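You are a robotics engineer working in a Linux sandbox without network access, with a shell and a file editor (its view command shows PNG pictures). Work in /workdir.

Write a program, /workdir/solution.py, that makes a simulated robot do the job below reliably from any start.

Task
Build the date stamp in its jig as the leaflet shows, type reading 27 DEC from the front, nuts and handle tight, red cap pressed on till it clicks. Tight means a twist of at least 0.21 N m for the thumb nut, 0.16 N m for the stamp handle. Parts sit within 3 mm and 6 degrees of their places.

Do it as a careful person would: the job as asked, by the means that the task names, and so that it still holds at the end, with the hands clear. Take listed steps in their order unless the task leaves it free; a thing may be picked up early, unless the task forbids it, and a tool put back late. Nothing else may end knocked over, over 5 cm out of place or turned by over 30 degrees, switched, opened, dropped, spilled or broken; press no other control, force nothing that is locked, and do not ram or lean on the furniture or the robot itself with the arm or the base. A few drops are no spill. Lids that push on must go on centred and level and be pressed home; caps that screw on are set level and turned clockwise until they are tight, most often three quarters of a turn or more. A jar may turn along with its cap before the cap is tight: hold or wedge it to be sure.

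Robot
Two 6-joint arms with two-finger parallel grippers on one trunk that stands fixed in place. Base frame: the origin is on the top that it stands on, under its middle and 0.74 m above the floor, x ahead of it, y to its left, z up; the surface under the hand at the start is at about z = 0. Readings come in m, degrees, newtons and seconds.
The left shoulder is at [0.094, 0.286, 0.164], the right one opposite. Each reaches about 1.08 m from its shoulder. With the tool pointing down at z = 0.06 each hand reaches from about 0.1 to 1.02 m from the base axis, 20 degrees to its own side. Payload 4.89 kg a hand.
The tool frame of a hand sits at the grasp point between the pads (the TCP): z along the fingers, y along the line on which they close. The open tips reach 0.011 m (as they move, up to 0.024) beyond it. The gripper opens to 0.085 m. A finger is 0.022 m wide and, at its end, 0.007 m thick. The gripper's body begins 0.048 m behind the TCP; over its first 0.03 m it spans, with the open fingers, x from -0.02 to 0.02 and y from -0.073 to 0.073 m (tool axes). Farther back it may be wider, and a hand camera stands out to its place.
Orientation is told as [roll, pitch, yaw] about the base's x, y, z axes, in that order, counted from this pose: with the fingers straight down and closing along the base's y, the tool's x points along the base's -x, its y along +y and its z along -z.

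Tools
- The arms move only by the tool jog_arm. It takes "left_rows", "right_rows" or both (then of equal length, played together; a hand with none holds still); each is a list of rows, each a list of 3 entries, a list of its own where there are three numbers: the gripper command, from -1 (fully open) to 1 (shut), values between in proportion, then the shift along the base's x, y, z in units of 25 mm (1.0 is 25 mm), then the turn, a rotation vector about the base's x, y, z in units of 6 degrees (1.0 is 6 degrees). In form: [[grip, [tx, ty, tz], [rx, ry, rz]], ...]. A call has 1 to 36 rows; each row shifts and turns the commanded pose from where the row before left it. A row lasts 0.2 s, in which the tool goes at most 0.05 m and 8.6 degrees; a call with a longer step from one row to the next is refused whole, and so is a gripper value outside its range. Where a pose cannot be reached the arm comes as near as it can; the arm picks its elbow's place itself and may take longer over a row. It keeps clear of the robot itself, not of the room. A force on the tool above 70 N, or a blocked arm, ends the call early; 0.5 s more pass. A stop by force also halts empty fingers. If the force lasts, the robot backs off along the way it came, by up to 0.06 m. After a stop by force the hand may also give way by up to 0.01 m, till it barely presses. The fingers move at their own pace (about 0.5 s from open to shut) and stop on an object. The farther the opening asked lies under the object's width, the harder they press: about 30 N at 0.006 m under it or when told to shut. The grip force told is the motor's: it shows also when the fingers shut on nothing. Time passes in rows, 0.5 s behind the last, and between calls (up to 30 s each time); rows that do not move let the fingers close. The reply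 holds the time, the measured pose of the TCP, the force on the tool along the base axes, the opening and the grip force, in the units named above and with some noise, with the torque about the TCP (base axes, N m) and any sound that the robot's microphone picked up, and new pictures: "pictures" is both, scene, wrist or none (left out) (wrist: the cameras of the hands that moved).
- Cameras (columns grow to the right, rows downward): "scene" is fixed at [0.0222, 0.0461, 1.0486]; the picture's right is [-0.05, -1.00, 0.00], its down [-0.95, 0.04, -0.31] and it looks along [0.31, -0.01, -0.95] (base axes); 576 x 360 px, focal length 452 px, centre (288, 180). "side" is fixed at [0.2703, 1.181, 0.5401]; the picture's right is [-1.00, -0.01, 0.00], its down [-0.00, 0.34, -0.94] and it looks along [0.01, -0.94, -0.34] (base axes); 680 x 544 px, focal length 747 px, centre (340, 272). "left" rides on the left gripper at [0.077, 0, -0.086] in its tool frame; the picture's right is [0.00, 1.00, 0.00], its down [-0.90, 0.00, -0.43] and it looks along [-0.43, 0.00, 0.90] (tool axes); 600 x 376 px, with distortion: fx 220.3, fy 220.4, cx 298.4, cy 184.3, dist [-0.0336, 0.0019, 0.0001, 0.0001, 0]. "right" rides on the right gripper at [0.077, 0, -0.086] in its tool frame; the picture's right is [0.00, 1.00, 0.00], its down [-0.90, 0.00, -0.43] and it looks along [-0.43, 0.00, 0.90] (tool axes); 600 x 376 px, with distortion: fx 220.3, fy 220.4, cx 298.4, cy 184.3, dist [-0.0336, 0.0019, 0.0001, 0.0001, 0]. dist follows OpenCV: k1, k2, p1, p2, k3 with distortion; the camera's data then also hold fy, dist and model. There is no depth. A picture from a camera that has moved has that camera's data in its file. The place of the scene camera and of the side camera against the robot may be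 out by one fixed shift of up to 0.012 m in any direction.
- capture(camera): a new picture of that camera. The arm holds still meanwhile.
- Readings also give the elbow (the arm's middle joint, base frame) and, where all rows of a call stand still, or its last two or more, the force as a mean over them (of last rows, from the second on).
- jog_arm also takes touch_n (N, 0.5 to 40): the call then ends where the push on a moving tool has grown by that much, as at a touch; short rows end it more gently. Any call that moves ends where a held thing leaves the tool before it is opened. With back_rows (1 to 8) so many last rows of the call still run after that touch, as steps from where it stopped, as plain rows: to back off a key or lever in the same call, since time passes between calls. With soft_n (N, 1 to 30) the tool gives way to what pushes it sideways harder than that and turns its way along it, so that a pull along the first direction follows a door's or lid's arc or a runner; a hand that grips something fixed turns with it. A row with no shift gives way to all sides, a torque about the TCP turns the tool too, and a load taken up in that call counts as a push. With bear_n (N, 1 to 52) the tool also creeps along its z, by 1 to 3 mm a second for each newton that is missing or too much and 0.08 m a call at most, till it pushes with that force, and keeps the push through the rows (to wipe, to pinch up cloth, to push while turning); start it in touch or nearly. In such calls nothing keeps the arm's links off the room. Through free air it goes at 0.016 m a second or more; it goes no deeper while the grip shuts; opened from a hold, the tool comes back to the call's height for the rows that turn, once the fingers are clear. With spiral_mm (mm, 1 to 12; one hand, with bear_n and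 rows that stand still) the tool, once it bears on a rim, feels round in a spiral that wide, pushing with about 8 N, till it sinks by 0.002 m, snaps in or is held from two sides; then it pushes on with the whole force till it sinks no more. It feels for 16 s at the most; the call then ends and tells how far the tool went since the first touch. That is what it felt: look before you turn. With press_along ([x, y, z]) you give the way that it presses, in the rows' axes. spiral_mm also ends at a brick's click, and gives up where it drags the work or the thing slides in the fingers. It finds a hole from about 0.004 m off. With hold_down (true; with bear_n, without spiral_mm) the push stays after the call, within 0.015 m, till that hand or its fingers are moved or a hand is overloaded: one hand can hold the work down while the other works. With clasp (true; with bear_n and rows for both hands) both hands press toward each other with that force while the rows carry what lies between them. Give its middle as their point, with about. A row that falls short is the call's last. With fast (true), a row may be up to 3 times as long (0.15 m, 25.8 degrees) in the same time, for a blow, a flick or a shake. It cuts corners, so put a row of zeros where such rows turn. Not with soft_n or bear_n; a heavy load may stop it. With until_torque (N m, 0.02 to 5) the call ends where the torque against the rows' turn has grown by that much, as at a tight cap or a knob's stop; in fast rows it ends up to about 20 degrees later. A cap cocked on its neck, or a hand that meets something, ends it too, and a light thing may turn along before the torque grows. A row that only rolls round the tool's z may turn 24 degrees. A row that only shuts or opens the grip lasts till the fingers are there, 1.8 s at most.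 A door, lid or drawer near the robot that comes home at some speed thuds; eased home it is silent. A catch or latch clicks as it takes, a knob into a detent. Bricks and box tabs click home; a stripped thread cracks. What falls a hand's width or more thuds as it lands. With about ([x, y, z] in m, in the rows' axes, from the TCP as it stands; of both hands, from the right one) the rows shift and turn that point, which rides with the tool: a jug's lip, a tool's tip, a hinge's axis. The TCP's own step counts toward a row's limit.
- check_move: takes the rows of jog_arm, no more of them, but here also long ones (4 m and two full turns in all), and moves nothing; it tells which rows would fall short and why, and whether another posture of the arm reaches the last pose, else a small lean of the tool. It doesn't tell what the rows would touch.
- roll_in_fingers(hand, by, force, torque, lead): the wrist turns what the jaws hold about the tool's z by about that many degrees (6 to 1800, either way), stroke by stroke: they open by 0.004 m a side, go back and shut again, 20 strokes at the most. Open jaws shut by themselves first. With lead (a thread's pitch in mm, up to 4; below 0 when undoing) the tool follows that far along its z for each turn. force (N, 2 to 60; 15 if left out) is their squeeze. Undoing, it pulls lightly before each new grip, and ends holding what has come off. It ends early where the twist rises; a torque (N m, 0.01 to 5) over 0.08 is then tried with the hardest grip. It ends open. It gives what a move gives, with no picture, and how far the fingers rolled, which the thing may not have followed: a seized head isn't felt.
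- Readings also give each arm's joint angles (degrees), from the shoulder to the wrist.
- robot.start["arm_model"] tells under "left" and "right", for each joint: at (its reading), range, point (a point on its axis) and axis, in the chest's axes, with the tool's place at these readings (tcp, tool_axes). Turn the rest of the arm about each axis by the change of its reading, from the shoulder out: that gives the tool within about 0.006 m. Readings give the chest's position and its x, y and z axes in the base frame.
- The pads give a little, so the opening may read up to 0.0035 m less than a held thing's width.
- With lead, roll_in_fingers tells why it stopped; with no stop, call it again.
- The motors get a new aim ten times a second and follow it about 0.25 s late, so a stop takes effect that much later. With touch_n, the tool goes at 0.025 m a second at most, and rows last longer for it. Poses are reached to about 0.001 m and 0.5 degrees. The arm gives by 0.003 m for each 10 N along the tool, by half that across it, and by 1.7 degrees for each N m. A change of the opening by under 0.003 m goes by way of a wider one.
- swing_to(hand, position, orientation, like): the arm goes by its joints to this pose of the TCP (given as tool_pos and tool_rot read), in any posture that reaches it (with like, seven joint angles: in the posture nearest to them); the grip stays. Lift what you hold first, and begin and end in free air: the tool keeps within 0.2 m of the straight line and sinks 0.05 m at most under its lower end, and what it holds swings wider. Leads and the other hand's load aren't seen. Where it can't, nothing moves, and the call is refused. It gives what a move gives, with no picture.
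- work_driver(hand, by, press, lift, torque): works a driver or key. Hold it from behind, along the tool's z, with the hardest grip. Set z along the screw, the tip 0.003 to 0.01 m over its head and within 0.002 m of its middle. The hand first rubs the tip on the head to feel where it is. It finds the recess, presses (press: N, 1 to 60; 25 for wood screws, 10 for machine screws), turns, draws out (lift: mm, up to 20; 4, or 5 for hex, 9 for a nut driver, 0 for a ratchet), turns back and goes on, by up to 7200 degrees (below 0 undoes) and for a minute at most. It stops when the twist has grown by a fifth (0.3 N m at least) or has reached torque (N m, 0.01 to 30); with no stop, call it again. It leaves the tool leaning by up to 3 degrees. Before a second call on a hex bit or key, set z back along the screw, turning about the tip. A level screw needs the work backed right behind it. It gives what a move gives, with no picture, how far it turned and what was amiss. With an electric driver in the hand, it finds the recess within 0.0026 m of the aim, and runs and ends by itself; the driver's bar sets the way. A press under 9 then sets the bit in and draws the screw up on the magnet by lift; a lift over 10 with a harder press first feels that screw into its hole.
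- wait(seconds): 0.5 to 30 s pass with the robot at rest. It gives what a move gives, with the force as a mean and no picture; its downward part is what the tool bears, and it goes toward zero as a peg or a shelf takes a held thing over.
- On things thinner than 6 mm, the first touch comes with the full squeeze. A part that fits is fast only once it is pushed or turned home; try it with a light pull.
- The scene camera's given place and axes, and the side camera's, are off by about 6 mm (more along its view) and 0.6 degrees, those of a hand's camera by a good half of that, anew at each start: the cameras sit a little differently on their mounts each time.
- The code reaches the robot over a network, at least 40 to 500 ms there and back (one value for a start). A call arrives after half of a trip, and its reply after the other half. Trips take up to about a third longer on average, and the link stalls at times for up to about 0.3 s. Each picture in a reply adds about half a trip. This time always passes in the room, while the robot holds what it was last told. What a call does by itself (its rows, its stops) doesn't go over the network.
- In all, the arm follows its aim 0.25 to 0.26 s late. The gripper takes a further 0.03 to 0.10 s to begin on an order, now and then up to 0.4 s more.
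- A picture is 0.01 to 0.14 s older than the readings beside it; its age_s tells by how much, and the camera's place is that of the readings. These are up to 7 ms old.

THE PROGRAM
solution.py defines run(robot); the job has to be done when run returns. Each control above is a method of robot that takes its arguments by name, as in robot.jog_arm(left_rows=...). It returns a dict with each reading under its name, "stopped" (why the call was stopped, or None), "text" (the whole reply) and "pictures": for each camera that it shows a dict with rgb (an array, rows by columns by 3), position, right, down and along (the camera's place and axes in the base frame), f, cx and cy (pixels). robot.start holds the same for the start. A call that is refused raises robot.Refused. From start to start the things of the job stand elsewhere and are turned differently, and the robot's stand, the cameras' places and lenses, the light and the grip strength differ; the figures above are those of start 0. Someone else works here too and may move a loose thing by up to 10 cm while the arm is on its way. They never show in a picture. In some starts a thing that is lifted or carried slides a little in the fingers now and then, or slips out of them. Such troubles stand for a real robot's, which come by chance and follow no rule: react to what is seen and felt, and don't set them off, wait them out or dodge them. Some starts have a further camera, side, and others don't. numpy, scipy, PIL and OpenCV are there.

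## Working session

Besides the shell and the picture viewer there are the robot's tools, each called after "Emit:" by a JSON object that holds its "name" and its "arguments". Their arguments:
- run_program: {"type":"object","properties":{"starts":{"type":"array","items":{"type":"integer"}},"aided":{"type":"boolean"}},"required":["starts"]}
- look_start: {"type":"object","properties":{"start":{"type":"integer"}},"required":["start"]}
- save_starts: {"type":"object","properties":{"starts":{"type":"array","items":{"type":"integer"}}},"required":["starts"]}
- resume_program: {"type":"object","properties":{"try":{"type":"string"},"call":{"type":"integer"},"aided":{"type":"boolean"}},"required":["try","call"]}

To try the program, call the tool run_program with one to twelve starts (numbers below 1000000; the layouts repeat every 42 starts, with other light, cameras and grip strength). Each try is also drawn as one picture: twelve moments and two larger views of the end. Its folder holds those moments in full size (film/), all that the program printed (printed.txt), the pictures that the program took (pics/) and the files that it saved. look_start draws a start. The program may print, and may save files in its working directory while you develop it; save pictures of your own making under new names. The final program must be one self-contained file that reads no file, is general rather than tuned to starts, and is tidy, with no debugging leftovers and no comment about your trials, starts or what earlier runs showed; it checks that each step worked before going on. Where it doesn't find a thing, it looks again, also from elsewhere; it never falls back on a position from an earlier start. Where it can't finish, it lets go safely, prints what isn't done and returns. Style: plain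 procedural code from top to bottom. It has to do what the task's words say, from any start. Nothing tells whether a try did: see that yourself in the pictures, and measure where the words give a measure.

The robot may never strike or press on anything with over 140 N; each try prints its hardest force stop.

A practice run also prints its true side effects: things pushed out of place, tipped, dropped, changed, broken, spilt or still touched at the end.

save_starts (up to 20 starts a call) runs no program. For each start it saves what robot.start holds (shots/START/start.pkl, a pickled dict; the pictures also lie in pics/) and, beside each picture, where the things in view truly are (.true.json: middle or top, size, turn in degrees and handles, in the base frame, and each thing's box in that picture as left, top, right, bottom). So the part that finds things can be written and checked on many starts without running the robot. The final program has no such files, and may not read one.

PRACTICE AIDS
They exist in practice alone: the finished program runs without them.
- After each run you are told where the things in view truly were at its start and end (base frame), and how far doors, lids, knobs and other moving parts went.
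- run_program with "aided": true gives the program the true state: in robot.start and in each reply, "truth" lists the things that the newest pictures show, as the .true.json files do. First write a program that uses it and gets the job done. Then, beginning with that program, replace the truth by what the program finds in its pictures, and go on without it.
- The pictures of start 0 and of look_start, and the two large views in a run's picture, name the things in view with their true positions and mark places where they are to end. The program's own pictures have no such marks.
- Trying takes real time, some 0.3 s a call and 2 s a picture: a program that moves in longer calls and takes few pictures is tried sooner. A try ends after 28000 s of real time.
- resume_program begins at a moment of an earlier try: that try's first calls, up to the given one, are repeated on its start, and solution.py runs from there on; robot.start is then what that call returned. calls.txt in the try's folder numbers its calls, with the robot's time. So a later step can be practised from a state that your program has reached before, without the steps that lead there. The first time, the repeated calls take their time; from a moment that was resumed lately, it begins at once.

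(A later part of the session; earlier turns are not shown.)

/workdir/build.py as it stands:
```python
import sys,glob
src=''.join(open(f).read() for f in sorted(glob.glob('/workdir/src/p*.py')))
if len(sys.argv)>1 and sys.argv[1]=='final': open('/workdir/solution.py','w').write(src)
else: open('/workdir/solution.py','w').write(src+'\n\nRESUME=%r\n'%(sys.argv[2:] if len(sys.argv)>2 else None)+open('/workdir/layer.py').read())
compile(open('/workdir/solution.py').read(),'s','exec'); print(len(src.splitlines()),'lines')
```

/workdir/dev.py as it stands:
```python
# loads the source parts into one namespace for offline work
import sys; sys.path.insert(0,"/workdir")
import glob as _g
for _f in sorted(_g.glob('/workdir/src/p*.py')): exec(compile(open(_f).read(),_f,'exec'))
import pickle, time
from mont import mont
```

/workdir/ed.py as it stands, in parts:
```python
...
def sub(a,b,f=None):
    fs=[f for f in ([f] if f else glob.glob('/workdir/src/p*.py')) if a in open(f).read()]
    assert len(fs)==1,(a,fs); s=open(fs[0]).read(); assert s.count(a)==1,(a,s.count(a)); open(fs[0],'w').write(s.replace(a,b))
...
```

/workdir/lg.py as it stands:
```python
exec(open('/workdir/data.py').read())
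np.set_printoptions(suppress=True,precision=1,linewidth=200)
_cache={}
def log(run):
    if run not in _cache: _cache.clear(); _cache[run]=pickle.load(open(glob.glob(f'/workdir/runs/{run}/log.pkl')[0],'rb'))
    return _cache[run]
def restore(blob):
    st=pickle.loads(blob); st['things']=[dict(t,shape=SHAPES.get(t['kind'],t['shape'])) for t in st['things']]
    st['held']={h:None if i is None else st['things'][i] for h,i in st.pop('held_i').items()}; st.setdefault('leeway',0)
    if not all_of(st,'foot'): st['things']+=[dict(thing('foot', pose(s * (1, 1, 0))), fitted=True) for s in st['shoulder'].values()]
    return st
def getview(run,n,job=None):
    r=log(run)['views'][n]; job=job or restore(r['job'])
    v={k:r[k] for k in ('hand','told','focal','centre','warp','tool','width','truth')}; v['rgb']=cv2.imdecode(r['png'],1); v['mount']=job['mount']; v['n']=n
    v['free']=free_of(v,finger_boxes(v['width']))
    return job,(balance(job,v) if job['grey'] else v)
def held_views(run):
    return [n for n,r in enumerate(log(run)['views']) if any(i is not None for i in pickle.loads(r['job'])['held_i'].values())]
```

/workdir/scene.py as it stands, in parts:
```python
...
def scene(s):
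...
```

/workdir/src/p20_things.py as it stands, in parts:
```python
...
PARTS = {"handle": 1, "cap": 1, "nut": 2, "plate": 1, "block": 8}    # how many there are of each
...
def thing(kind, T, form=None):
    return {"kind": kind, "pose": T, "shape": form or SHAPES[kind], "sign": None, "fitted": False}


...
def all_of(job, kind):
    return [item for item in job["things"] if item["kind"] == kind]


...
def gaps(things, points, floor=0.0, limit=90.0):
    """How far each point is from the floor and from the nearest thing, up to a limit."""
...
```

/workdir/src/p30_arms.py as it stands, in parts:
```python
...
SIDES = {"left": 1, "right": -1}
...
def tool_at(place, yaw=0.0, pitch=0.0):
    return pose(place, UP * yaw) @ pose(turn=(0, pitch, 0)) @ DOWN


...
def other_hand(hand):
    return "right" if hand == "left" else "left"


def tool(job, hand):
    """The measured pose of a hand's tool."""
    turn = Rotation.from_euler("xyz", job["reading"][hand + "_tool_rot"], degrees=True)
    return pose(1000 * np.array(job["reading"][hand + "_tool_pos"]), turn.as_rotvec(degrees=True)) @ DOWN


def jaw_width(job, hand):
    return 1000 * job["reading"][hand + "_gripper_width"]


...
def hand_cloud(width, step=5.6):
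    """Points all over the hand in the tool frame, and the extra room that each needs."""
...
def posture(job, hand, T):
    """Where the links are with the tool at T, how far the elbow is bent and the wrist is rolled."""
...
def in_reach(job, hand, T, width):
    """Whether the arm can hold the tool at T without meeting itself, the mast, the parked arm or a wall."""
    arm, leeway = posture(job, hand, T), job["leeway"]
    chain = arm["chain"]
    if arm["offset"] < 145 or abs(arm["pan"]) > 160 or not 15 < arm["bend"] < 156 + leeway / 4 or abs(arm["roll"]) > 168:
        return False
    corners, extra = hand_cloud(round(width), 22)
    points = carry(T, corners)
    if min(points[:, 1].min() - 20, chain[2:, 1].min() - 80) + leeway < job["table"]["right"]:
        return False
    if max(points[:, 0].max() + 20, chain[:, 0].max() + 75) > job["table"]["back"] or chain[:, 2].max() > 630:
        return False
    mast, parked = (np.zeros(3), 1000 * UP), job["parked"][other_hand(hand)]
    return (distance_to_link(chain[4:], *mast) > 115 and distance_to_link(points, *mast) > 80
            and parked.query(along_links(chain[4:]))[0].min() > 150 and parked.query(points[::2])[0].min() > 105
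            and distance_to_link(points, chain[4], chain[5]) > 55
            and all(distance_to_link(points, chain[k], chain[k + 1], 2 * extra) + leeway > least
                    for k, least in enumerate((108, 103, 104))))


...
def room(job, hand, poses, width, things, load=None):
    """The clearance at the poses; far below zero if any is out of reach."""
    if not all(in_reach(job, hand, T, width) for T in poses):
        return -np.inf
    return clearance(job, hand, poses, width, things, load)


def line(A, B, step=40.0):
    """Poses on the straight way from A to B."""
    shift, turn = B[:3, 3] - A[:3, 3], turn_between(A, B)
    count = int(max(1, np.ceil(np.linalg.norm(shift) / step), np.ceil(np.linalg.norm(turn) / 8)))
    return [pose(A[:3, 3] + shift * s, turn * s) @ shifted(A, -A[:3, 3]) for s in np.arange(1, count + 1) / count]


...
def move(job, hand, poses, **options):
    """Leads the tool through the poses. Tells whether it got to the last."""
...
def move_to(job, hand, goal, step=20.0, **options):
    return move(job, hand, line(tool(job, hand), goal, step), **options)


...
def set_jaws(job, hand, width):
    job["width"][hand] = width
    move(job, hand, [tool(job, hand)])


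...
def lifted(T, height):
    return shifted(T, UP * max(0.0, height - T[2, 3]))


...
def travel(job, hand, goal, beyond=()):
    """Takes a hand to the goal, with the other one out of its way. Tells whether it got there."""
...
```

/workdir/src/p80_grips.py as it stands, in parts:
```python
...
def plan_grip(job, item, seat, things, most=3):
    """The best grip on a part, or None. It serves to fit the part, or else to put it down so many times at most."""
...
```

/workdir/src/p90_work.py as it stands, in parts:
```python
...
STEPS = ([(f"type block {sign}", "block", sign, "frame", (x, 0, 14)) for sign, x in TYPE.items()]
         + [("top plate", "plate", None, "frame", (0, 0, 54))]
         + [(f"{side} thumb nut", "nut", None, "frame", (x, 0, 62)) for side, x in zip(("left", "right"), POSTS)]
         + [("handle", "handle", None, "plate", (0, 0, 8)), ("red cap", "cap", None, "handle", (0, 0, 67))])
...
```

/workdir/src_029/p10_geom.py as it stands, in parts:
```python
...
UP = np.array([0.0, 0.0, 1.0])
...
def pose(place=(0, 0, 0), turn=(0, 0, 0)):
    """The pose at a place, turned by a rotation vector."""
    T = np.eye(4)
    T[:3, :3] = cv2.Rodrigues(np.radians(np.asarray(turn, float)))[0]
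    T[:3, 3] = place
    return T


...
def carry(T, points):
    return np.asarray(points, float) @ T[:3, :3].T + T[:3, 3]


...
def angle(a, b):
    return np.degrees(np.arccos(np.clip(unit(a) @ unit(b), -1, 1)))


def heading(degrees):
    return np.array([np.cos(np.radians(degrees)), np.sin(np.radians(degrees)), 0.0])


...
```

Emit:
{"name": "resume_program", "arguments": {"try": "035_start196", "call": 60}}

```text
start 196: the program ran to its end; ended at 1541 s after 523 calls; force stops 0; side effects: stamp handle is still touched; pressed on wall left with the arm or base; picture: runs/036_start196/film.png
truly, at the start (base frame, m): type block letter c middle [0.18, 0.247, 0.026], turned -90.0 degrees; type block seven middle [0.272, 0.303, 0.02], turned 53.0 degrees; type block letter e middle [0.18, 0.133, 0.026], turned -90.0 degrees; type block two middle [0.333, 0.187, 0.02], turned -69.0 degrees; type block letter d middle [0.24, 0.171, 0.026], turned -90.0 degrees; stamp top plate middle [0.287, -0.018, 0.011], turned 88.0 degrees; thumb nut middle [0.161, -0.239, 0.016], turned -154.0 degrees; thumb nut middle [0.168, -0.298, 0.016], turned 58.0 degrees; stamp handle middle [0.18, -0.365, 0.045], turned -90.0 degrees; red handle cap middle [0.17, -0.461, 0.012], turned -66.0 degrees; date stamp leaflet middle [0.471, -0.296, 0.133], turned -87.0 degrees; green staff t-shirt middle [0.457, 0.093, 0.044]; stamp parts board middle [0.21, -0.335, 0.011], turned -90.0 degrees; type block letter n middle [0.24, 0.209, 0.026], turned -90.0 degrees; stamp frame middle [0.21, -0.055, 0.048], turned -90.0 degrees; type block five middle [0.24, 0.133, 0.026], turned -90.0 degrees
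truly, at the end (base frame, m): type block letter c middle [0.18, 0.247, 0.026], turned -90.0 degrees; type block seven middle [0.272, 0.303, 0.02], turned 53.0 degrees; type block letter e middle [0.18, 0.133, 0.026], turned -90.0 degrees; type block two middle [0.333, 0.187, 0.02], turned -69.0 degrees; type block letter d middle [0.24, 0.171, 0.026], turned -90.0 degrees; stamp top plate middle [0.287, -0.018, 0.011], turned 88.0 degrees; thumb nut middle [0.123, -0.268, 0.016], turned -148.0 degrees; thumb nut middle [0.136, -0.327, 0.016], turned 64.0 degrees; stamp handle middle [0.161, -0.391, 0.046], turned -96.0 degrees; red handle cap middle [0.187, -0.508, 0.008], turned -67.0 degrees; stamp parts board middle [0.183, -0.361, 0.011], turned -83.0 degrees; date stamp leaflet middle [0.471, -0.296, 0.133], turned -87.0 degrees; type block letter n middle [0.24, 0.209, 0.026], turned -90.0 degrees; type case middle [0.21, 0.19, 0.013], turned -90.0 degrees; type block one middle [0.18, 0.171, 0.026], turned -90.0 degrees
.02, -0.76]  the arm was blocked (forearm on something outside); the commanded pose is now t [-0.5, -0.8, 0.1]
5 [ 26.7 456.7 409.   93.2 139.5  58. ] pan -70 z [-0.04, 0.51, -0.86]  the arm was blocked (upper arm on something outside); the commanded pose is now [-0.1, 0.0, -0.2]
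none 4
3 [ 83.8 377.9 281.   62.8 156.9 111.1] pan -45 z [-0.44, 0.63, -0.64]  the arm was blocked (upper arm on something outside); the commanded pose is now [-0.4, 0.4, -0.1]
5 [ 26.3 439.2 389.2  95.1 143.7  58.3] pan -69 z [0.1, 0.45, -0.89]  the arm was blocked (upper arm on something outside); the commanded pose is now [-0.4, 0.3, -0.4]
0 [ -3.8 445.5 365.8 114.6 191.9 110.4] pan -55 z [-0.18, -0.08, -0.98]  the force on the tool changed by as much as was asked; the commanded pose now l [-0.5, 0.0, 0.3]
3 [ 79.  370.2 275.3  62.4 154.5 107.6] pan -47 z [-0.47, 0.6, -0.64]  the arm was blocked (forearm on something outside); the commanded pose is now t [-0.5, -1.0, 0.0]
5 [ 16.7 459.5 412.9  97.7 142.9  51.9] pan -70 z [0.16, 0.32, -0.93]  the arm was blocked (upper arm on something outside); the commanded pose is now [-0.4, 0.8, -1.2]
none 4
3 [ 40.6 380.7 298.9  63.9 143.3  73.5] pan -54 z [-0.24, 0.44, -0.86]  the arm was blocked (forearm on something outside); the commanded pose is now t [-0.7, -0.5, 0.5]
5 [  9.3 490.9 473.9 127.7 144.2  46.1] pan -83 z [0.04, 0.16, -0.99]  the arm was blocked (hand on something outside); the commanded pose is now the  [-0.8, -0.3, -0.6]
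0 [ -8.7 432.1 354.6 105.5 180.7  98. ] pan -56 z [-0.32, -0.2, -0.93]  the force on the tool changed by as much as was asked; the commanded pose now l [-0.2, 1.9, -0.2]
3 [ 37.4 383.2 304.6  64.1 140.4  70.9] pan -55 z [-0.4, 0.37, -0.84]  the arm was blocked (forearm on something outside); the commanded pose is now t [-0.2, -0.2, 0.3]
5 [ 26.5 431.6 374.   89.2 145.1  61.7] pan -65 z [-0.36, 0.26, -0.89]  the arm was blocked (hand on something outside); the commanded pose is now the  [-1.0, -0.8, 0.5]
3 [ 11.8 366.7 276.5  62.9 150.5  77.4] pan -49 z [-0.43, -0.06, -0.9]  the arm was blocked (forearm on something outside); the commanded pose is now t [0.7, 1.1, 1.8]
5 [ 16.9 442.1 388.9  88.1 139.8  52. ] pan -67 z [-0.06, 0.31, -0.95]  the arm was blocked (hand on something outside); the commanded pose is now the  [-0.4, -0.4, -0.1]
0 [ -2.5 482.7 425.2 145.9 201.7 111.1] pan -65 z [-0.33, -0.07, -0.94]  the force on the tool changed by as much as was asked; the commanded pose now l [-0.1, 0.5, -0.8]
```

```bash
cd /workdir; cat runs/036_start196/printed.txt | cut -c1-200; grep -v short runs/036_start196/log.txt | cut -c1-220 | head -60
```

```text
0 [  2.1 345.6 240.6 141.6 243.5 178.7] pan -40 z [-0.45, -0.57, -0.69]  the force on the tool changed by as much as was asked; the commanded pose now l [0.2, 1.4, 0.5]
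3 [  6.7 349.5 258.1  62.4 151.1  92.1] pan -49 z [-0.71, 0.1, -0.69]  the arm was blocked (forearm on something outside); the commanded pose is now t [-0.6, -0.4, 0.4]
5 [ 38.5 533.7 514.  153.9 173.   75.5] pan -82 z [0.05, 0.18, -0.98]  the arm was blocked (upper arm on something outside); the commanded pose is now [-0.3, -0.2, 0.4]
none 4
3 [ 96.  403.7 298.7  92.8 194.8 138.8] pan -40 z [-0.55, 0.11, -0.83]  the arm was blocked (upper arm on something outside); the commanded pose is now [0.1, 0.3, -0.5]
none 5
0 [  2.3 374.9 277.4 119.6 214.3 144.1] pan -45 z [-0.28, -0.44, -0.86]  the force on the tool changed by as much as was asked; the commanded pose now l [0.4, 0.8, 0.7]
3 [ 15.3 355.5 270.2  62.6 145.4  76.8] pan -52 z [-0.65, 0.02, -0.76]  the arm was blocked (forearm on something outside); the commanded pose is now t [-0.5, -0.8, 0.1]
5 [ 26.7 456.7 409.   93.2 139.5  58. ] pan -70 z [-0.04, 0.51, -0.86]  the arm was blocked (upper arm on something outside); the commanded pose is now [-0.1, 0.0, -0.2]
none 4
3 [ 83.8 377.9 281.   62.8 156.9 111.1] pan -45 z [-0.44, 0.63, -0.64]  the arm was blocked (upper arm on something outside); the commanded pose is now [-0.4, 0.4, -0.1]
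5 [ 26.3 439.2 389.2  95.1 143.7  58.3] pan -69 z [0.1, 0.45, -0.89]  the arm was blocked (upper arm on something outside); the commanded pose is now [-0.4, 0.3, -0.4]
0 [ -3.8 445.5 365.8 114.6 191.9 110.4] pan -55 z [-0.18, -0.08, -0.98]  the force on the tool changed by as much as was asked; the commanded pose now l [-0.5, 0.0, 0.3]
3 [ 79.  370.2 275.3  62.4 154.5 107.6] pan -47 z [-0.47, 0.6, -0.64]  the arm was blocked (forearm on something outside); the commanded pose is now t [-0.5, -1.0, 0.0]
5 [ 16.7 459.5 412.9  97.7 142.9  51.9] pan -70 z [0.16, 0.32, -0.93]  the arm was blocked (upper arm on something outside); the commanded pose is now [-0.4, 0.8, -1.2]
none 4
3 [ 40.6 380.7 298.9  63.9 143.3  73.5] pan -54 z [-0.24, 0.44, -0.86]  the arm was blocked (forearm on something outside); the commanded pose is now t [-0.7, -0.5, 0.5]
5 [  9.3 490.9 473.9 127.7 144.2  46.1] pan -83 z [0.04, 0.16, -0.99]  the arm was blocked (hand on something outside); the commanded pose is now the  [-0.8, -0.3, -0.6]
0 [ -8.7 432.1 354.6 105.5 180.7  98. ] pan -56 z [-0.32, -0.2, -0.93]  the force on the tool changed by as much as was asked; the commanded pose now l [-0.2, 1.9, -0.2]
3 [ 37.4 383.2 304.6  64.1 140.4  70.9] pan -55 z [-0.4, 0.37, -0.84]  the arm was blocked (forearm on something outside); the commanded pose is now t [-0.2, -0.2, 0.3]
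5 [ 26.5 431.6 374.   89.2 145.1  61.7] pan -65 z [-0.36, 0.26, -0.89]  the arm was blocked (hand on something outside); the commanded pose is now the  [-1.0, -0.8, 0.5]
3 [ 11.8 366.7 276.5  62.9 150.5  77.4] pan -49 z [-0.43, -0.06, -0.9]  the arm was blocked (forearm on something outside); the commanded pose is now t [0.7, 1.1, 1.8]
5 [ 16.9 442.1 388.9  88.1 139.8  52. ] pan -67 z [-0.06, 0.31, -0.95]  the arm was blocked (hand on something outside); the commanded pose is now the  [-0.4, -0.4, -0.1]
0 [ -2.5 482.7 425.2 145.9 201.7 111.1] pan -65 z [-0.33, -0.07, -0.94]  the force on the tool changed by as much as was asked; the commanded pose now l [-0.1, 0.5, -0.8]
[70 70s]    stop jog_arm {'touch_n': 3} stopped in row 3 (right hand): the force on the tool changed by as much as  heard None F [0.2, 1.4, 0.5] Tz 0.05 z 62.9  
[82 91s]    stop jog_arm {'touch_n': 3} stopped in row 3 (right hand): the arm was blocked (forearm on something ou heard None F [-0.6, -0.4, 0.4] Tz -0.03 z 66.8  
[89 103s]    stop jog_arm {'touch_n': 3} stopped in row 3 (right hand): the arm was blocked (upper arm on something  heard None F [-0.3, -0.2, 0.4] Tz 0.01 z 105.1  
[92 107s]    stop jog_arm {} stopped in row 5 (right hand): the arm was blocked (upper arm on something  heard None F [-0.4, 0.2, 0.6] Tz -0.03 z 103.7  
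[94 113s]    stop jog_arm {} stopped in row 9 (right hand): the arm was blocked (upper arm on something  heard None F [0.1, -0.3, 0.3] Tz -0.01 z 107.7  
[96 118s]    stop jog_arm {} stopped in row 1 (right hand): the arm was blocked (upper arm on something  heard None F [0.2, 0.6, -0.3] Tz -0.03 z 111.7  
[98 130s]    stop jog_arm {} stopped in row 1 (right hand): the arm was blocked (upper arm on something  heard None F [0.0, 0.3, -0.4] Tz -0.02 z 111.8  
[100 142s]    stop jog_arm {} stopped in row 1 (right hand): the arm was blocked (upper arm on something  heard None F [0.2, -0.1, 0.5] Tz 0.03 z 111.8  
[102 157s]    stop jog_arm {} stopped in row 1 (right hand): the arm was blocked (upper arm on something  heard None F [-0.5, -0.2, -0.6] Tz -0.01 z 111.8  
[104 172s]    stop jog_arm {} stopped in row 1 (right hand): the arm was blocked (upper arm on something  heard None F [-0.2, 0.1, -0.7] Tz 0.03 z 112.6  
[106 193s]    stop jog_arm {} stopped in row 1 (right hand): the arm was blocked (upper arm on something  heard None F [0.7, -0.4, 0.5] Tz -0.01 z 112.6  
[108 237s]    stop jog_arm {} stopped in row 1 (right hand): the arm was blocked (upper arm on something  heard None F [0.4, 0.4, -0.5] Tz 0.03 z 112.6  
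[110 269s]    stop jog_arm {} stopped in row 1 (right hand): the arm was blocked (upper arm on something  heard None F [-0.5, -0.8, 0.3] Tz -0.01 z 112.6  
[112 312s]    stop jog_arm {} stopped in row 1 (right hand): the arm was blocked (upper arm on something  heard None F [0.2, 0.9, -0.5] Tz 0.0 z 112.6  
[114 337s]    stop jog_arm {} stopped in row 1 (right hand): the arm was blocked (upper arm on something  heard None F [0.7, -0.3, 0.1] Tz -0.01 z 112.6  
[116 363s]    stop jog_arm {} stopped in row 1 (right hand): the arm was blocked (upper arm on something  heard None F [0.2, -0.2, -0.1] Tz 0.01 z 112.6  
[118 388s]    stop jog_arm {} stopped in row 1 (right hand): the arm was blocked (upper arm on something  heard None F [0.1, 0.4, 0.3] Tz -0.05 z 112.6  
[120 416s]    stop jog_arm {} stopped in row 1 (right hand): the arm was blocked (upper arm on something  heard None F [0.1, -1.0, -0.4] Tz 0.02 z 112.6  
[122 438s]    stop jog_arm {} stopped in row 1 (right hand): the arm was blocked (upper arm on something  heard None F [-0.2, -0.7, 0.1] Tz 0.0 z 112.7  
[124 465s]    stop jog_arm {} stopped in row 1 (right hand): the arm was blocked (upper arm on something  heard None F [-0.3, -0.2, 0.5] Tz -0.02 z 112.7  
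[126 498s]    stop jog_arm {} stopped in row 1 (right hand): the arm was blocked (upper arm on something  heard None F [0.0, -1.6, 0.1] Tz -0.11 z 112.9  
[128 537s]    stop jog_arm {} stopped in row 1 (right hand): the arm was blocked (upper arm on something  heard None F [0.2, 0.1, -0.4] Tz -0.03 z 112.7  
[130 568s]    stop jog_arm {} stopped in row 1 (right hand): the arm was blocked (upper arm on something  heard None F [0.3, 0.6, -0.1] Tz 0.03 z 112.7  
[132 613s]    stop jog_arm {} stopped in row 1 (right hand): the arm was blocked (upper arm on something  heard None F [0.0, 0.6, -0.4] Tz 0.02 z 112.7  
[134 650s]    stop jog_arm {} stopped in row 1 (right hand): the arm was blocked (upper arm on something  heard None F [-0.7, -1.2, -0.6] Tz -0.04 z 112.7  
[136 695s]    stop jog_arm {} stopped in row 1 (right hand): the arm was blocked (upper arm on something  heard None F [1.0, 0.3, 0.9] Tz 0.02 z 112.7  
[138 730s]    stop jog_arm {} stopped in row 1 (right hand): the arm was blocked (upper arm on something  heard None F [0.0, -0.5, -1.0] Tz 0.02 z 112.7  
[140 757s]    stop jog_arm {} stopped in row 1 (right hand): the arm was blocked (upper arm on something  heard None F [0.9, -0.2, 0.3] Tz -0.05 z 112.7  
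[142 779s]    stop jog_arm {} stopped in row 1 (right hand): the arm was blocked (upper arm on something  heard None F [0.1, 0.7, -0.3] Tz 0.01 z 112.7  
[144 801s]    stop jog_arm {} stopped in row 1 (right hand): the arm was blocked (upper arm on something  heard None F [0.2, 0.3, 0.5] Tz -0.01 z 112.7  
[146 826s]    stop jog_arm {} stopped in row 1 (right hand): the arm was blocked (upper arm on something  heard None F [-0.6, 0.4, -0.4] Tz -0.01 z 112.7  
[148 849s]    stop jog_arm {} stopped in row 1 (right hand): the arm was blocked (upper arm on something  heard None F [-0.1, -0.4, -0.2] Tz -0.01 z 112.6  
[150 878s]    stop jog_arm {} stopped in row 1 (right hand): the arm was blocked (upper arm on something  heard None F [-0.4, -0.8, 0.0] Tz -0.01 z 112.6  
[152 901s]    stop jog_arm {} stopped in row 1 (right hand): the arm was blocked (upper arm on something  heard None F [0.0, -0.5, -0.5] Tz 0.01 z 112.6  
[154 934s]    stop jog_arm {} stopped in row 1 (right hand): the arm was blocked (upper arm on something  heard None F [-0.6, 0.4, 0.3] Tz 0.03 z 112.6  
[156 959s]    stop jog_arm {} stopped in row 1 (right hand): the arm was blocked (upper arm on something  heard None F [-0.2, -0.4, 0.0] Tz -0.03 z 112.6  
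[158 992s]    stop jog_arm {} stopped in row 1 (right hand): the arm was blocked (upper arm on something  heard None F [-0.4, 0.3, 0.5] Tz 0.01 z 112.6  
[160 1016s]    stop jog_arm {} stopped in row 1 (right hand): the arm was blocked (upper arm on something  heard None F [0.3, 0.2, 0.7] Tz 0.01 z 112.5  
[162 1038s]    stop jog_arm {} stopped in row 1 (right hand): the arm was blocked (upper arm on something  heard None F [0.0, -0.2, -0.3] Tz 0.01 z 112.5  
[164 1055s]    stop jog_arm {} stopped in row 1 (right hand): the arm was blocked (upper arm on something  heard None F [-0.6, -0.6, 0.0] Tz 0.01 z 112.5  
[166 1082s]    stop jog_arm {} stopped in row 1 (right hand): the arm was blocked (upper arm on something  heard None F [1.2, 0.8, 0.5] Tz -0.01 z 112.5  
[168 1106s]    stop jog_arm {} stopped in row 2 (right hand): the arm was blocked (upper arm on something  heard None F [0.0, 0.2, 0.8] Tz -0.02 z 112.1  
[170 1115s]    stop jog_arm {} stopped in row 2 (right hand): the arm was blocked (upper arm on something  heard None F [-0.3, 0.0, 0.2] Tz 0.02 z 111.1  
[172 1118s]    stop jog_arm {} stopped in row 2 (right hand): the arm was blocked (upper arm on something  heard None F [0.4, -1.2, 0.1] Tz 0.0 z 110.5  
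[174 1120s]    stop jog_arm {} stopped in row 2 (right hand): the arm was blocked (upper arm on something  heard None F [0.3, 0.4, 0.0] Tz -0.02 z 109.4  
[176 1122s]    stop jog_arm {} stopped in row 5 (right hand): the arm was blocked (upper arm on something  heard None F [0.4, -0.1, 0.0] Tz 0.01 z 105.9  
[178 1127s]    stop jog_arm {} stopped in row 5 (right hand): the arm was blocked (upper arm on something  heard None F [-0.4, 0.4, -0.3] Tz 0.0 z 105.4  
[180 1129s]    stop jog_arm {} stopped in row 2 (right hand): the arm was blocked (upper arm on something  heard None F [0.3, 0.3, -0.5] Tz 0.0 z 105.0  
[182 1130s]    stop jog_arm {} stopped in row 2 (right hand): the arm was blocked (upper arm on something  heard None F [-0.2, -0.2, 0.1] Tz 0.02 z 105.3  
[184 1132s]    stop jog_arm {} stopped in row 10 (right hand): the arm was blocked (upper arm on something heard None F [-0.1, -0.1, -0.4] Tz 0.0 z 115.5  
[186 1135s]    stop jog_arm {} stopped in row 2 (right hand): the arm was blocked (upper arm on something  heard None F [-1.1, 0.2, -0.5] Tz 0.01 z 114.6  
[188 1136s]    stop jog_arm {} stopped in row 3 (right hand): the arm was blocked (upper arm on something  heard None F [-0.9, -0.3, 0.2] Tz -0.01 z 114.1  
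[190 1138s]    stop jog_arm {} stopped in row 4 (right hand): the arm was blocked (upper arm on something  heard None F [-0.8, 1.1, -1.1] Tz -0.01 z 113.8  
[192 1139s]    stop jog_arm {} stopped in row 2 (right hand): the arm was blocked (upper arm on something  heard None F [-0.1, 0.5, -0.6] Tz 0.0 z 113.9  
[194 1140s]    stop jog_arm {} stopped in row 2 (right hand): the arm was blocked (upper arm on something  heard None F [0.6, -1.4, 0.4] Tz 0.01 z 110.5  
[196 1141s]    stop jog_arm {} stopped in row 2 (right hand): the arm was blocked (upper arm on something  heard None F [0.4, 1.0, -0.5] Tz 0.02 z 109.9  
[198 1142s]    stop jog_arm {} stopped in row 4 (right hand): the arm was blocked (upper arm on something  heard None F [0.3, -0.1, -0.5] Tz 0.02 z 83.4  
[200 1144s]    stop jog_arm {} stopped in row 2 (right hand): the arm was blocked (upper arm on something  heard None F [0.1, -0.3, -0.6] Tz -0.02 z 83.7  
[202 1146s]    stop jog_arm {} stopped in row 2 (right hand): the arm was blocked (upper arm on something  heard None F [0.7, -0.2, 0.0] Tz 0.01 z 84.4  
[204 1147s]    stop jog_arm {} stopped in row 2 (right hand): the arm was blocked (upper arm on something  heard None F [-1.1, 0.4, 0.1] Tz -0.01 z 84.1  
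```

View /workdir/runs/036_start196/film.png

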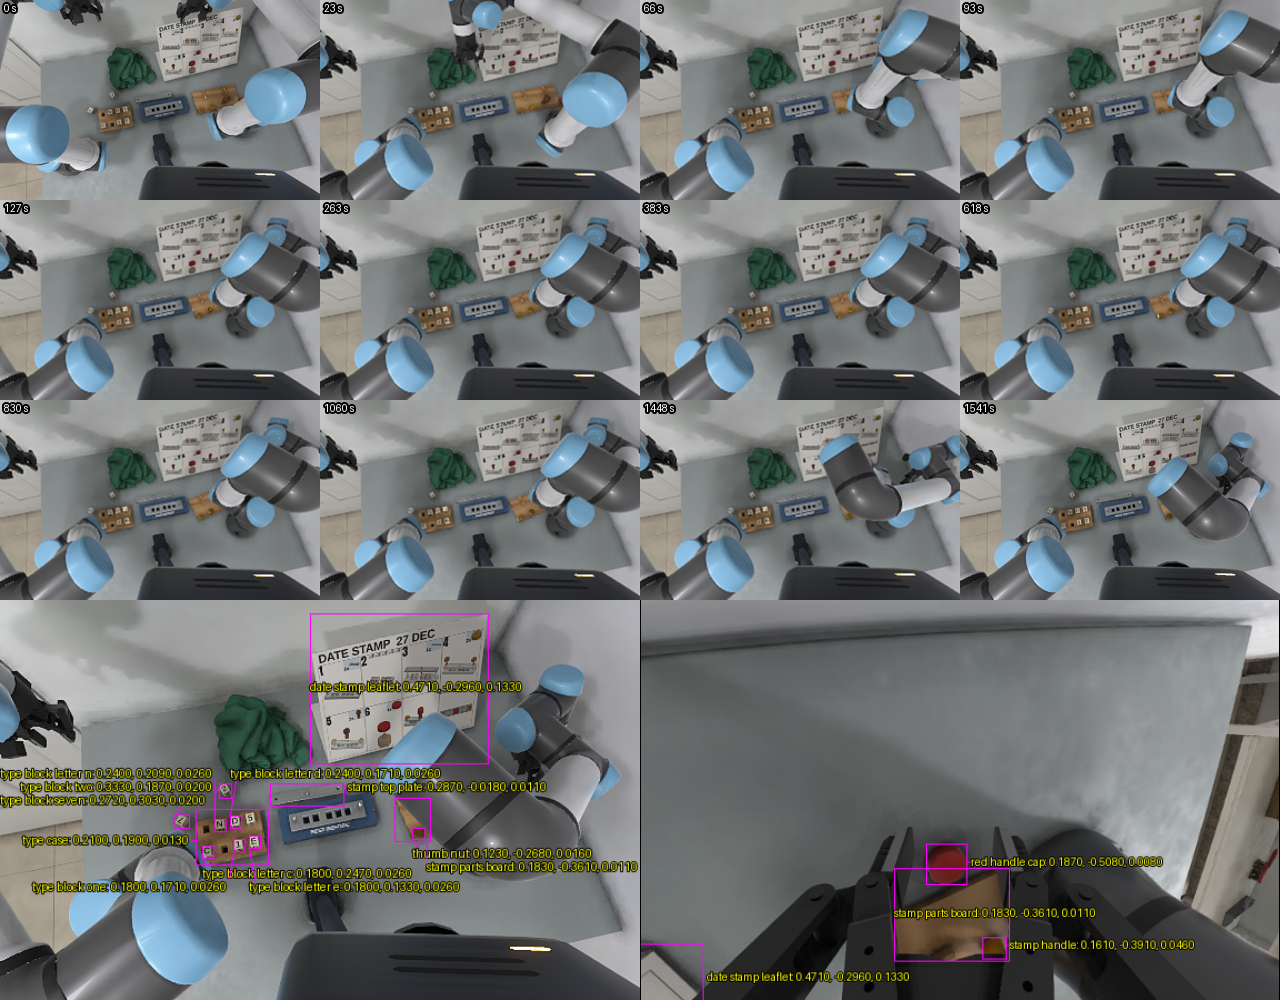

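```bash
cd /workdir; grep -l "upper arm" runs/*/log.txt; grep -c "was blocked" runs/*/log.txt | grep -v ":0"; cat > exp9.py <<'EOF'
job['width'] = {h: jaw_width(job, h) for h in SIDES}
set_jaws(job, 'right', 46); S = job['shoulder']['right']
h = all_of(job, 'handle')[0]
print(travel(job, 'left', tool_at((330, 20, 262), -90, 25)))
def truth():
    out = []
    for cam in ('left', 'scene', 'right'):
        r = job['robot'].capture(camera=cam); t = r['truth']; t = t['things'] if isinstance(t, dict) else t
        out = [x for x in t if x['name'] == 'stamp handle']
        if out: return np.array(out[0]['centre']) * 1000, out[0].get('tilt')
    return None, None
print(truth())
for rad, z in ((200, 330), (260, 130), (330, 330), (250, 380)):
    T0 = tool_at(S * (1, 1, 0) + rad * heading(-15 + np.degrees(np.arcsin(134 / rad))) + z * UP, 0)
    print('go', rad, z, room(job, 'right', [T0], 46, job['things']), move(job, 'right', line(tool(job, 'right'), lifted(T0, 330)) + line(lifted(T0, 330), T0)), job['reading']['right_joint angles'])
    p0 = truth()[0]
    for a in range(-10, -66, -2):
        T = pose(S) @ pose(turn=UP * a) @ pose(-S) @ T0
        ch = posture(job, 'right', T)['chain']
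        if ch[2:, 1].min() < job['table']['right'] + 75 or gaps(all_of(job, 'leaflet'), carry(T, hand_cloud(46, 22)[0])).min() < 10: print('limit', a); break
        ok = move_to(job, 'right', T); p, tilt = truth(); J = job['reading']['right_joint angles']
        if not ok or (p is not None and np.linalg.norm(p - p0) > 0.7):
            print(' touched', J, p, tilt, ok, posture(job, 'right', tool(job, 'right'))['chain'][2]); break
    else: print(' none')
    move(job, 'right', [pose(S) @ pose(turn=UP * b) @ pose(-S) @ T0 for b in np.linspace(a, 0, 12)])
EOF
python3 build.py dev 035_start196 60 exp9.py
```

```text
runs/036_start196/log.txt
runs/035_start196/log.txt:1
runs/036_start196/log.txt:177
1906 lines
```

Emit:
{"name": "resume_program", "arguments": {"try": "035_start196", "call": 60, "aided": true}}

```text
start 196: the program ran to its end; ended at 155 s after 170 calls; force stops 0; side effects: none; picture: runs/037_start196/film.png
truly, at the start (base frame, m): type block letter c middle [0.18, 0.247, 0.026], turned -90.0 degrees; type block seven middle [0.272, 0.303, 0.02], turned 53.0 degrees; type block letter e middle [0.18, 0.133, 0.026], turned -90.0 degrees; type block two middle [0.333, 0.187, 0.02], turned -69.0 degrees; type block letter d middle [0.24, 0.171, 0.026], turned -90.0 degrees; stamp top plate middle [0.287, -0.018, 0.011], turned 88.0 degrees; thumb nut middle [0.161, -0.239, 0.016], turned -154.0 degrees; thumb nut middle [0.168, -0.298, 0.016], turned 58.0 degrees; stamp handle middle [0.18, -0.365, 0.045], turned -90.0 degrees; red handle cap middle [0.17, -0.461, 0.012], turned -66.0 degrees; date stamp leaflet middle [0.471, -0.296, 0.133], turned -87.0 degrees; green staff t-shirt middle [0.457, 0.093, 0.044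]; stamp parts board middle [0.21, -0.335, 0.011], turned -90.0 degrees; type block letter n middle [0.24, 0.209, 0.026], turned -90.0 degrees; stamp frame middle [0.21, -0.055, 0.048], turned -90.0 degrees; type block five middle [0.24, 0.133, 0.026], turned -90.0 degrees
truly, at the end (base frame, m): type block letter c middle [0.18, 0.247, 0.026], turned -90.0 degrees; type block seven middle [0.272, 0.303, 0.02], turned 53.0 degrees; type block letter e middle [0.18, 0.133, 0.026], turned -90.0 degrees; type block two middle [0.333, 0.187, 0.02], turned -69.0 degrees; type block letter d middle [0.24, 0.171, 0.026], turned -90.0 degrees; stamp top plate middle [0.287, -0.018, 0.011], turned 88.0 degrees; thumb nut middle [0.161, -0.239, 0.016], turned -154.0 degrees; thumb nut middle [0.168, -0.298, 0.016], turned 58.0 degrees; stamp handle middle [0.18, -0.365, 0.045], turned -85.0 degrees; red handle cap middle [0.17, -0.461, 0.012], turned -66.0 degrees; green staff t-shirt middle [0.457, 0.093, 0.044]; type block five middle [0.24, 0.133, 0.026], turned -90.0 degrees; stamp frame middle [0.21, -0.055, 0.048], turned -90.0 degrees; blue stamp jig middle [0.21, -0.055, 0.014], turned -90.0 degrees; type block letter n middle [0.24, 0.209, 0.026], turned -90.0 degrees; type block one middle [0.18, 0.171, 0.026], turned -90.0 degrees
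True
(array([ 180., -365.,   45.]), 0)
go 200 330 28.0 True [-14.0, -49.0, 0.0, 120.1, 71.4, 90.2, -14.1]
 none
go 260 130 28.0 True [-15.3, -34.3, 0.0, 146.0, 111.6, 89.9, -15.4]
 touched [-55.2, -35.1, 0.0, 146.0, 111.0, 89.8, -15.4] [ 180. -365.   44.] 0 True [ 173.3 -341.2  164. ]
go 330 330 28.0 True [-15.2, -26.6, 0.0, 112.7, 86.1, 89.9, -15.1]
 touched [-55.1, -26.5, 0.0, 112.5, 86.0, 90.1, -15.1] [ 181. -366.   45.] 2 True [ 173.2 -341.   164. ]
go 250 380 28.0 True [-14.9, -38.1, 0.0, 109.6, 71.5, 89.7, -14.8]
 touched [-56.9, -37.9, 0.0, 109.6, 71.7, 90.0, -15.3] [ 181. -366.   45.] 1 True [ 175.7 -344.7  164. ]
```

```bash
cd /workdir; cat t39.py; cat scene.py; cat ed.py; cat data.py | head -40
```

```text
exec(open('/workdir/scene.py').read().split("if __name__")[0])
job=scene(26); kind=sys.argv[1]; job['leeway']=8
job['things']=[t for t in job['things'] if t['kind'] in ('jig','frame','foot')]
seat=dict(zip(("name", "kind", "sign", "on", "place"), STEPS[0 if kind=='block' else 6])); seat['base']=all_of(job,'frame')[0]
for r in (100,106,112,118,124,130,140):
    o='%d '%r
    for a in (-80,-40,0,40):
        for yaw in (0,22,45,67) if kind=='block' else (0,):
            it=thing(kind,pose((60,420,0)+r*heading(a),UP*(a+yaw))); p=plan_grip(job,it,seat,job['things'])
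            o+='  -- ' if p is None else ' %s%02d%s'%(p['hand'][0],angle(p['tool'][:3,2],-UP),'s' if p['width'] in (27,29.4) else ' ')
        o+='|'
    print(o,flush=True)
exec(open('/workdir/lg.py').read())
def scene(s):
    T=_things(s); job=fake_job(s); by={}
    for t in T: by.setdefault(kind_of(t['name']),[]).append(t)
    sh=true_mid(by['shirt'][0]) if 'shirt' in by else None
    jig=true_mid(by['jig'][0])[:2] if 'jig' in by else true_mid(by['frame'][0])[:2] if 'frame' in by else np.round((sh[:2]-(257,143))/50)*50+(10,-5)
    job['table']={'left':jig[1]+620,'right':jig[1]-625,'back':jig[0]+390}
    job['things']+=[dict(thing(k,pose((*jig,0),UP*-90)),fitted=True) for k in('jig','frame')]
    def mk(k,t):
        R=pose(turn=UP*t['yaw']); it=thing(k,shifted(R,true_mid(t)-carry(R,SHAPES[k]['middle'])))
        low=carry(it['pose'],SHAPES[k]['corners'])[:,2].min()
        if low<1.5 or t.get('tilt',0)>60: it['pose']=shifted(it['pose'],-low*UP)
        it['true_tilt']=t.get('tilt',0)
        if k=='block': it.update(sign=NAME[t['name'].split()[-1]],match=1,matches={g:float(g==NAME[t['name'].split()[-1]]) for g in SIGNS})
        return it
    for k in ('case','board','leaflet',*PARTS):
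        job['things']+=[mk(k,t) for t in by.get(k,[])]
    if 'board' not in by: job['things'].append(thing('board',pose((jig[0],jig[1]-280,0),UP*-90)))
    if sh is not None:
        g=np.stack(np.meshgrid(*[np.arange(-100,101,8)]*2,np.arange(4,145,10)),-1).reshape(-1,3); g=g[np.linalg.norm(g/(100,110,150),axis=1)<1]+(*sh[:2],0)
        job['things'].append(thing("shirt", np.eye(4), {"pieces": [], "cloud": cKDTree(g), "core": cKDTree(g), "middle": g.mean(0),"radius": np.linalg.norm(g - g.mean(0), axis=1).max()}))
    for h in SIDES:
        P=parking(h); job['reading'].update({h+'_tool_pos':P[:3,3]/1000,h+'_tool_rot':Rotation.from_matrix((P@DOWN)[:3,:3]).as_euler('xyz',degrees=True),h+'_gripper_width':.046})
    return job
if __name__=='__main__':
  for s in [int(a) for a in sys.argv[1:]] or range(42):
    job=scene(s); o='%2d'%s; t0=time.time()
    for step in STEPS:
        seat=dict(zip(("name", "kind", "sign", "on", "place"), step)); seat["base"] = next(item for item in all_of(job, seat["on"]) if item["fitted"])
        it=choose(job,seat)
        if it is None: o+=' ?'; job['things'].append(dict(thing(seat['kind'],seat_pose(seat)),fitted=True)); continue
        job["leeway"]=0; r=plan_grip(job,it,seat,others(job,it)); o+=" "+(seat["sign"] or seat["kind"][:3])
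        if r is None: allow_leeway(job); r=plan_grip(job,it,seat,others(job,it)); o+="(LEE)"
        o+=':NONE%s'%middle_of(it).round() if r is None else ':'+r['hand'][0]+('' if r['direct'] else '*%.0f'%angle(r['tool'][:3, 2], -UP))+('' if r['opening']-r['width']>15 else '/%d'%(r['opening']-r['width']))
        it['pose']=seat_pose(seat); it['fitted']=True
    print(o,'%.0fs'%(time.time()-t0),flush=True)
import glob
def sub(a,b,f=None):
    fs=[f for f in ([f] if f else glob.glob('/workdir/src/p*.py')) if a in open(f).read()]
    assert len(fs)==1,(a,fs); s=open(fs[0]).read(); assert s.count(a)==1,(a,s.count(a)); open(fs[0],'w').write(s.replace(a,b))
def cut(a,b,new):
    "replace from a up to (not including) b; b None = end of file"
    fs=[f for f in glob.glob('/workdir/src/p*.py') if a in open(f).read()]; assert len(fs)==1,(a,fs)
    s=open(fs[0]).read(); i=s.index(a); j=len(s) if b is None else s.index(b,i+1); open(fs[0],'w').write(s[:i]+new+s[j:])
exec(open('/workdir/dev.py').read())
import types, glob
from tr import things as _things
def tool_from_pic(pic):
    C=pose_from_axes(1000*np.array(pic['position']),pic['down'],pic['along'])
    M=pose_from_axes((77,0,-86),(-0.9026,0,-0.4305),(-0.4305,0,0.9026)); return C@inverse(M)
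def fake_job(s):
    st=pickle.load(open(f'/workdir/shots/{s%42}/start.pkl','rb')); st={k:v for k,v in st.items() if k!='pictures'}
    return new_job(types.SimpleNamespace(start=st))
def mkview(job,hand,pic,width):
    pic=dict(pic)
    if pic['rgb'].ndim<3: pic['rgb']=cv2.imdecode(pic['rgb'],1)
    T=tool_from_pic(pic); job['reading']=dict(job['reading'])
    job['reading'].update({hand+'_tool_pos':T[:3,3]/1000,hand+'_tool_rot':Rotation.from_matrix((T@DOWN)[:3,:3]).as_euler('xyz',degrees=True),hand+'_gripper_width':width/1000})
    return view_of(job,hand,pic)
def survey_data(s):
    job=fake_job(s); f=sorted(glob.glob(f'/workdir/runs/*_start{s}/survey.pkl'))
    if f:
        out,truth=pickle.load(open(f[-1],'rb')); V=[mkview(job,o['hand'],o['pic'],o['width']) for o in out]
    else:
        S=pickle.load(open(f'/workdir/runs/012_start{s}/shots.pkl','rb')); truth=_things(s)
        V=[mkview(job,o['cam'],o['pic'],85) for o in S if o['tag']=='survey']
    return job,V,truth
ALL=[0,2,5,28,32,33,37,8,27,29,34,35,38]
def kind_of(n):
    for k in ('block','plate','nut','cap','handle','jig','frame','case','board','leaflet','shirt'):
        if k in n: return k
def prep(s):
    job,V,truth=survey_data(s); find_grey(job,V); V=[balance(job,v) for v in V]
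    return job,V,truth
def true_mid(t): return np.array(t['centre'])*1000
def cmp(item,truth):
    c=[t for t in truth if kind_of(t['name'])==item['kind']]
    if not c: return None,None
    t=min(c,key=lambda t:np.linalg.norm(true_mid(t)-middle_of(item))); return t,middle_of(item)-true_mid(t)
def draw(view,items,place,w=45,k=4,things=()):
    u,v=np.round(project(view,place)); c=cv2.getRectSubPix(view['rgb'],(2*w,2*w),(float(u)-.5,float(v)-.5)); c=cv2.resize(np.clip(c*1.3,0,255).astype(np.uint8),None,fx=k,fy=k,interpolation=cv2.INTER_CUBIC)
    for it in items:
        for x,y in seen_edges(view,it['shape'],it['pose'],[t for t in things if t is not it and t['shape']['pieces']])[1]: cv2.circle(c,(int(round((x-u+w+.5)*k-.5)),int(round((y-v+w+.5)*k-.5))),1,(255,0,255),-1)
    return c
```

```bash
cd /workdir; cp -r src src_037; cat > e1.py <<'EOF'
from ed import *
sub('''    mast, parked = (np.zeros(3), 1000 * UP), job["parked"][other_hand(hand)]
''','''    if any(np.linalg.norm(chain[2] - 25 * UP - carry(item["pose"], (0, 0, 72.6))) < 70 for item in all_of(job, "handle")):
        return False    # the shoulder's housing hangs low enough to catch a standing handle
    mast, parked = (np.zeros(3), 1000 * UP), job["parked"][other_hand(hand)]
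''')
EOF
python3 e1.py; python3 build.py; cat > t41.py <<'EOF'
exec(open('/workdir/scene.py').read().split("if __name__")[0])
_w=wrist; _ir=in_reach; FL=[1]
def wrist(job,hand,place,z):
    c,p,a=_w(job,hand,place,z); return c,p,a*FL[0]
def in_reach(job,hand,T,width):
    if not _ir(job,hand,T,width): return False
    ch=posture(job,hand,T)['chain']; return angle(ch[7]-ch[6],ch[5]-ch[4])<152
_st=seat_tools
def seat_tools(*a): return []
s=int(sys.argv[1]); job=scene(s); job['leeway']=8
job['things']=[t for t in job['things'] if t['kind'] not in PARTS]
print(job['table'],[(t['kind'],t['pose'][:3,3]) for t in job['things'] if t['kind'] in('leaflet','board')])
seat=dict(zip(("name", "kind", "sign", "on", "place"), STEPS[9])); seat['base']=all_of(job,'frame')[0]
xs=range(60,400,30)
print('    ',''.join('%8d'%x for x in xs))
for y in range(-440,int(job['table']['right'])+15,-25):
    o='%d '%y
    for x in xs:
        it=thing('cap',pose((x,y,0)))
        if gaps(job['things'],np.array([[x,y,5.]]),-np.inf)[0]<15: o+='   ##   '; continue
        o+=' '
        for f in (1,-1):
            FL[0]=f; p=plan_grip(job,it,seat,job['things'])
            o+='-- ' if p is None else '%s%02d'%(p['hand'][0],angle(p['tool'][:3,2],-UP))
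        o+=' '
    print(o,flush=True)
EOF
(timeout 550 python3 t41.py 33 > v/a33.txt &  timeout 550 python3 t41.py 28 > v/a28.txt; wait); cat v/a33.txt v/a28.txt
```

```text
1908 lines
{'left': np.float64(665.0), 'right': np.float64(-580.0), 'back': np.float64(700.0)} [('leaflet', array([ 558., -183.,    0.])), ('board', array([ 310., -235.,    0.]))]
           60      90     120     150     180     210     240     270     300     330     360     390
-440    ##      ##      ##      ##    r55--   r35r35  r24r24  r24r24  r12r24  r00r24  r00r24  r12r24 
-465    ##      ##      ##    -- --   r55--   r35r35  r24r35  r24r35  r12r35  r00r35  r12r35  r12r35 
-490    ##      ##      ##    -- --   r45--   r45r45  r35r45  r24r35  r12r35  r12r35  r12r35  r24r35 
-515  -- --   -- --   -- --   -- --   l55--   r45r45  r35r45  r24r45  r12r45  r24r45  r24r45  r24r45 
-540  -- --   -- --   -- --   -- --   l55--   l55r55  l45r55  r35r55  r24r55  r24r55  r24r55  r35r55 
{'left': np.float64(565.0), 'right': np.float64(-680.0), 'back': np.float64(600.0)} [('board', array([ 210., -335.,    0.])), ('leaflet', array([ 471., -296.,    0.]))]
           60      90     120     150     180     210     240     270     300     330     360     390
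-440    ##      ##      ##      ##      ##      ##      ##      ##    r12r00  r00r00  -- r12    ##   
-465    ##      ##      ##      ##      ##      ##      ##      ##    r12r12  r00r12  r12r24    ##   
-490    ##      ##      ##    r35--   r35--   r24r24  r24r12  r12r12  r12r12  r00r12  r12r24    ##   
-515  -- --   -- --   -- --   r35--   r35r35  r24r24  r24r24  r12r24  r12r24  r00r24  r00r24    ##   
-540  -- --   -- --   r35--   r35--   r24r35  r24r35  r12r24  r12r24  r00r24  r00r24  r00r35  r12--  
-565  -- --   -- --   r45--   r35--   r24r35  r24r24  r12r24  r12r35  r00r35  r00r35  r00r35  r00--  
-590  -- --   r45--   r45--   r35r45  r24r45  r12r35  r12r35  r00r35  r00r35  r00r35  r00r45  r00r45 
-615  -- --   -- --   -- --   r45r45  r45--   r45r45  r24r45  r12r45  r12r45  r12r45  r12r45  r12r45 
-640  -- --   -- --   -- --   -- --   -- --   -- r45  -- --   r24r45  r24r45  r24r55  r24r55  r24r55 
```

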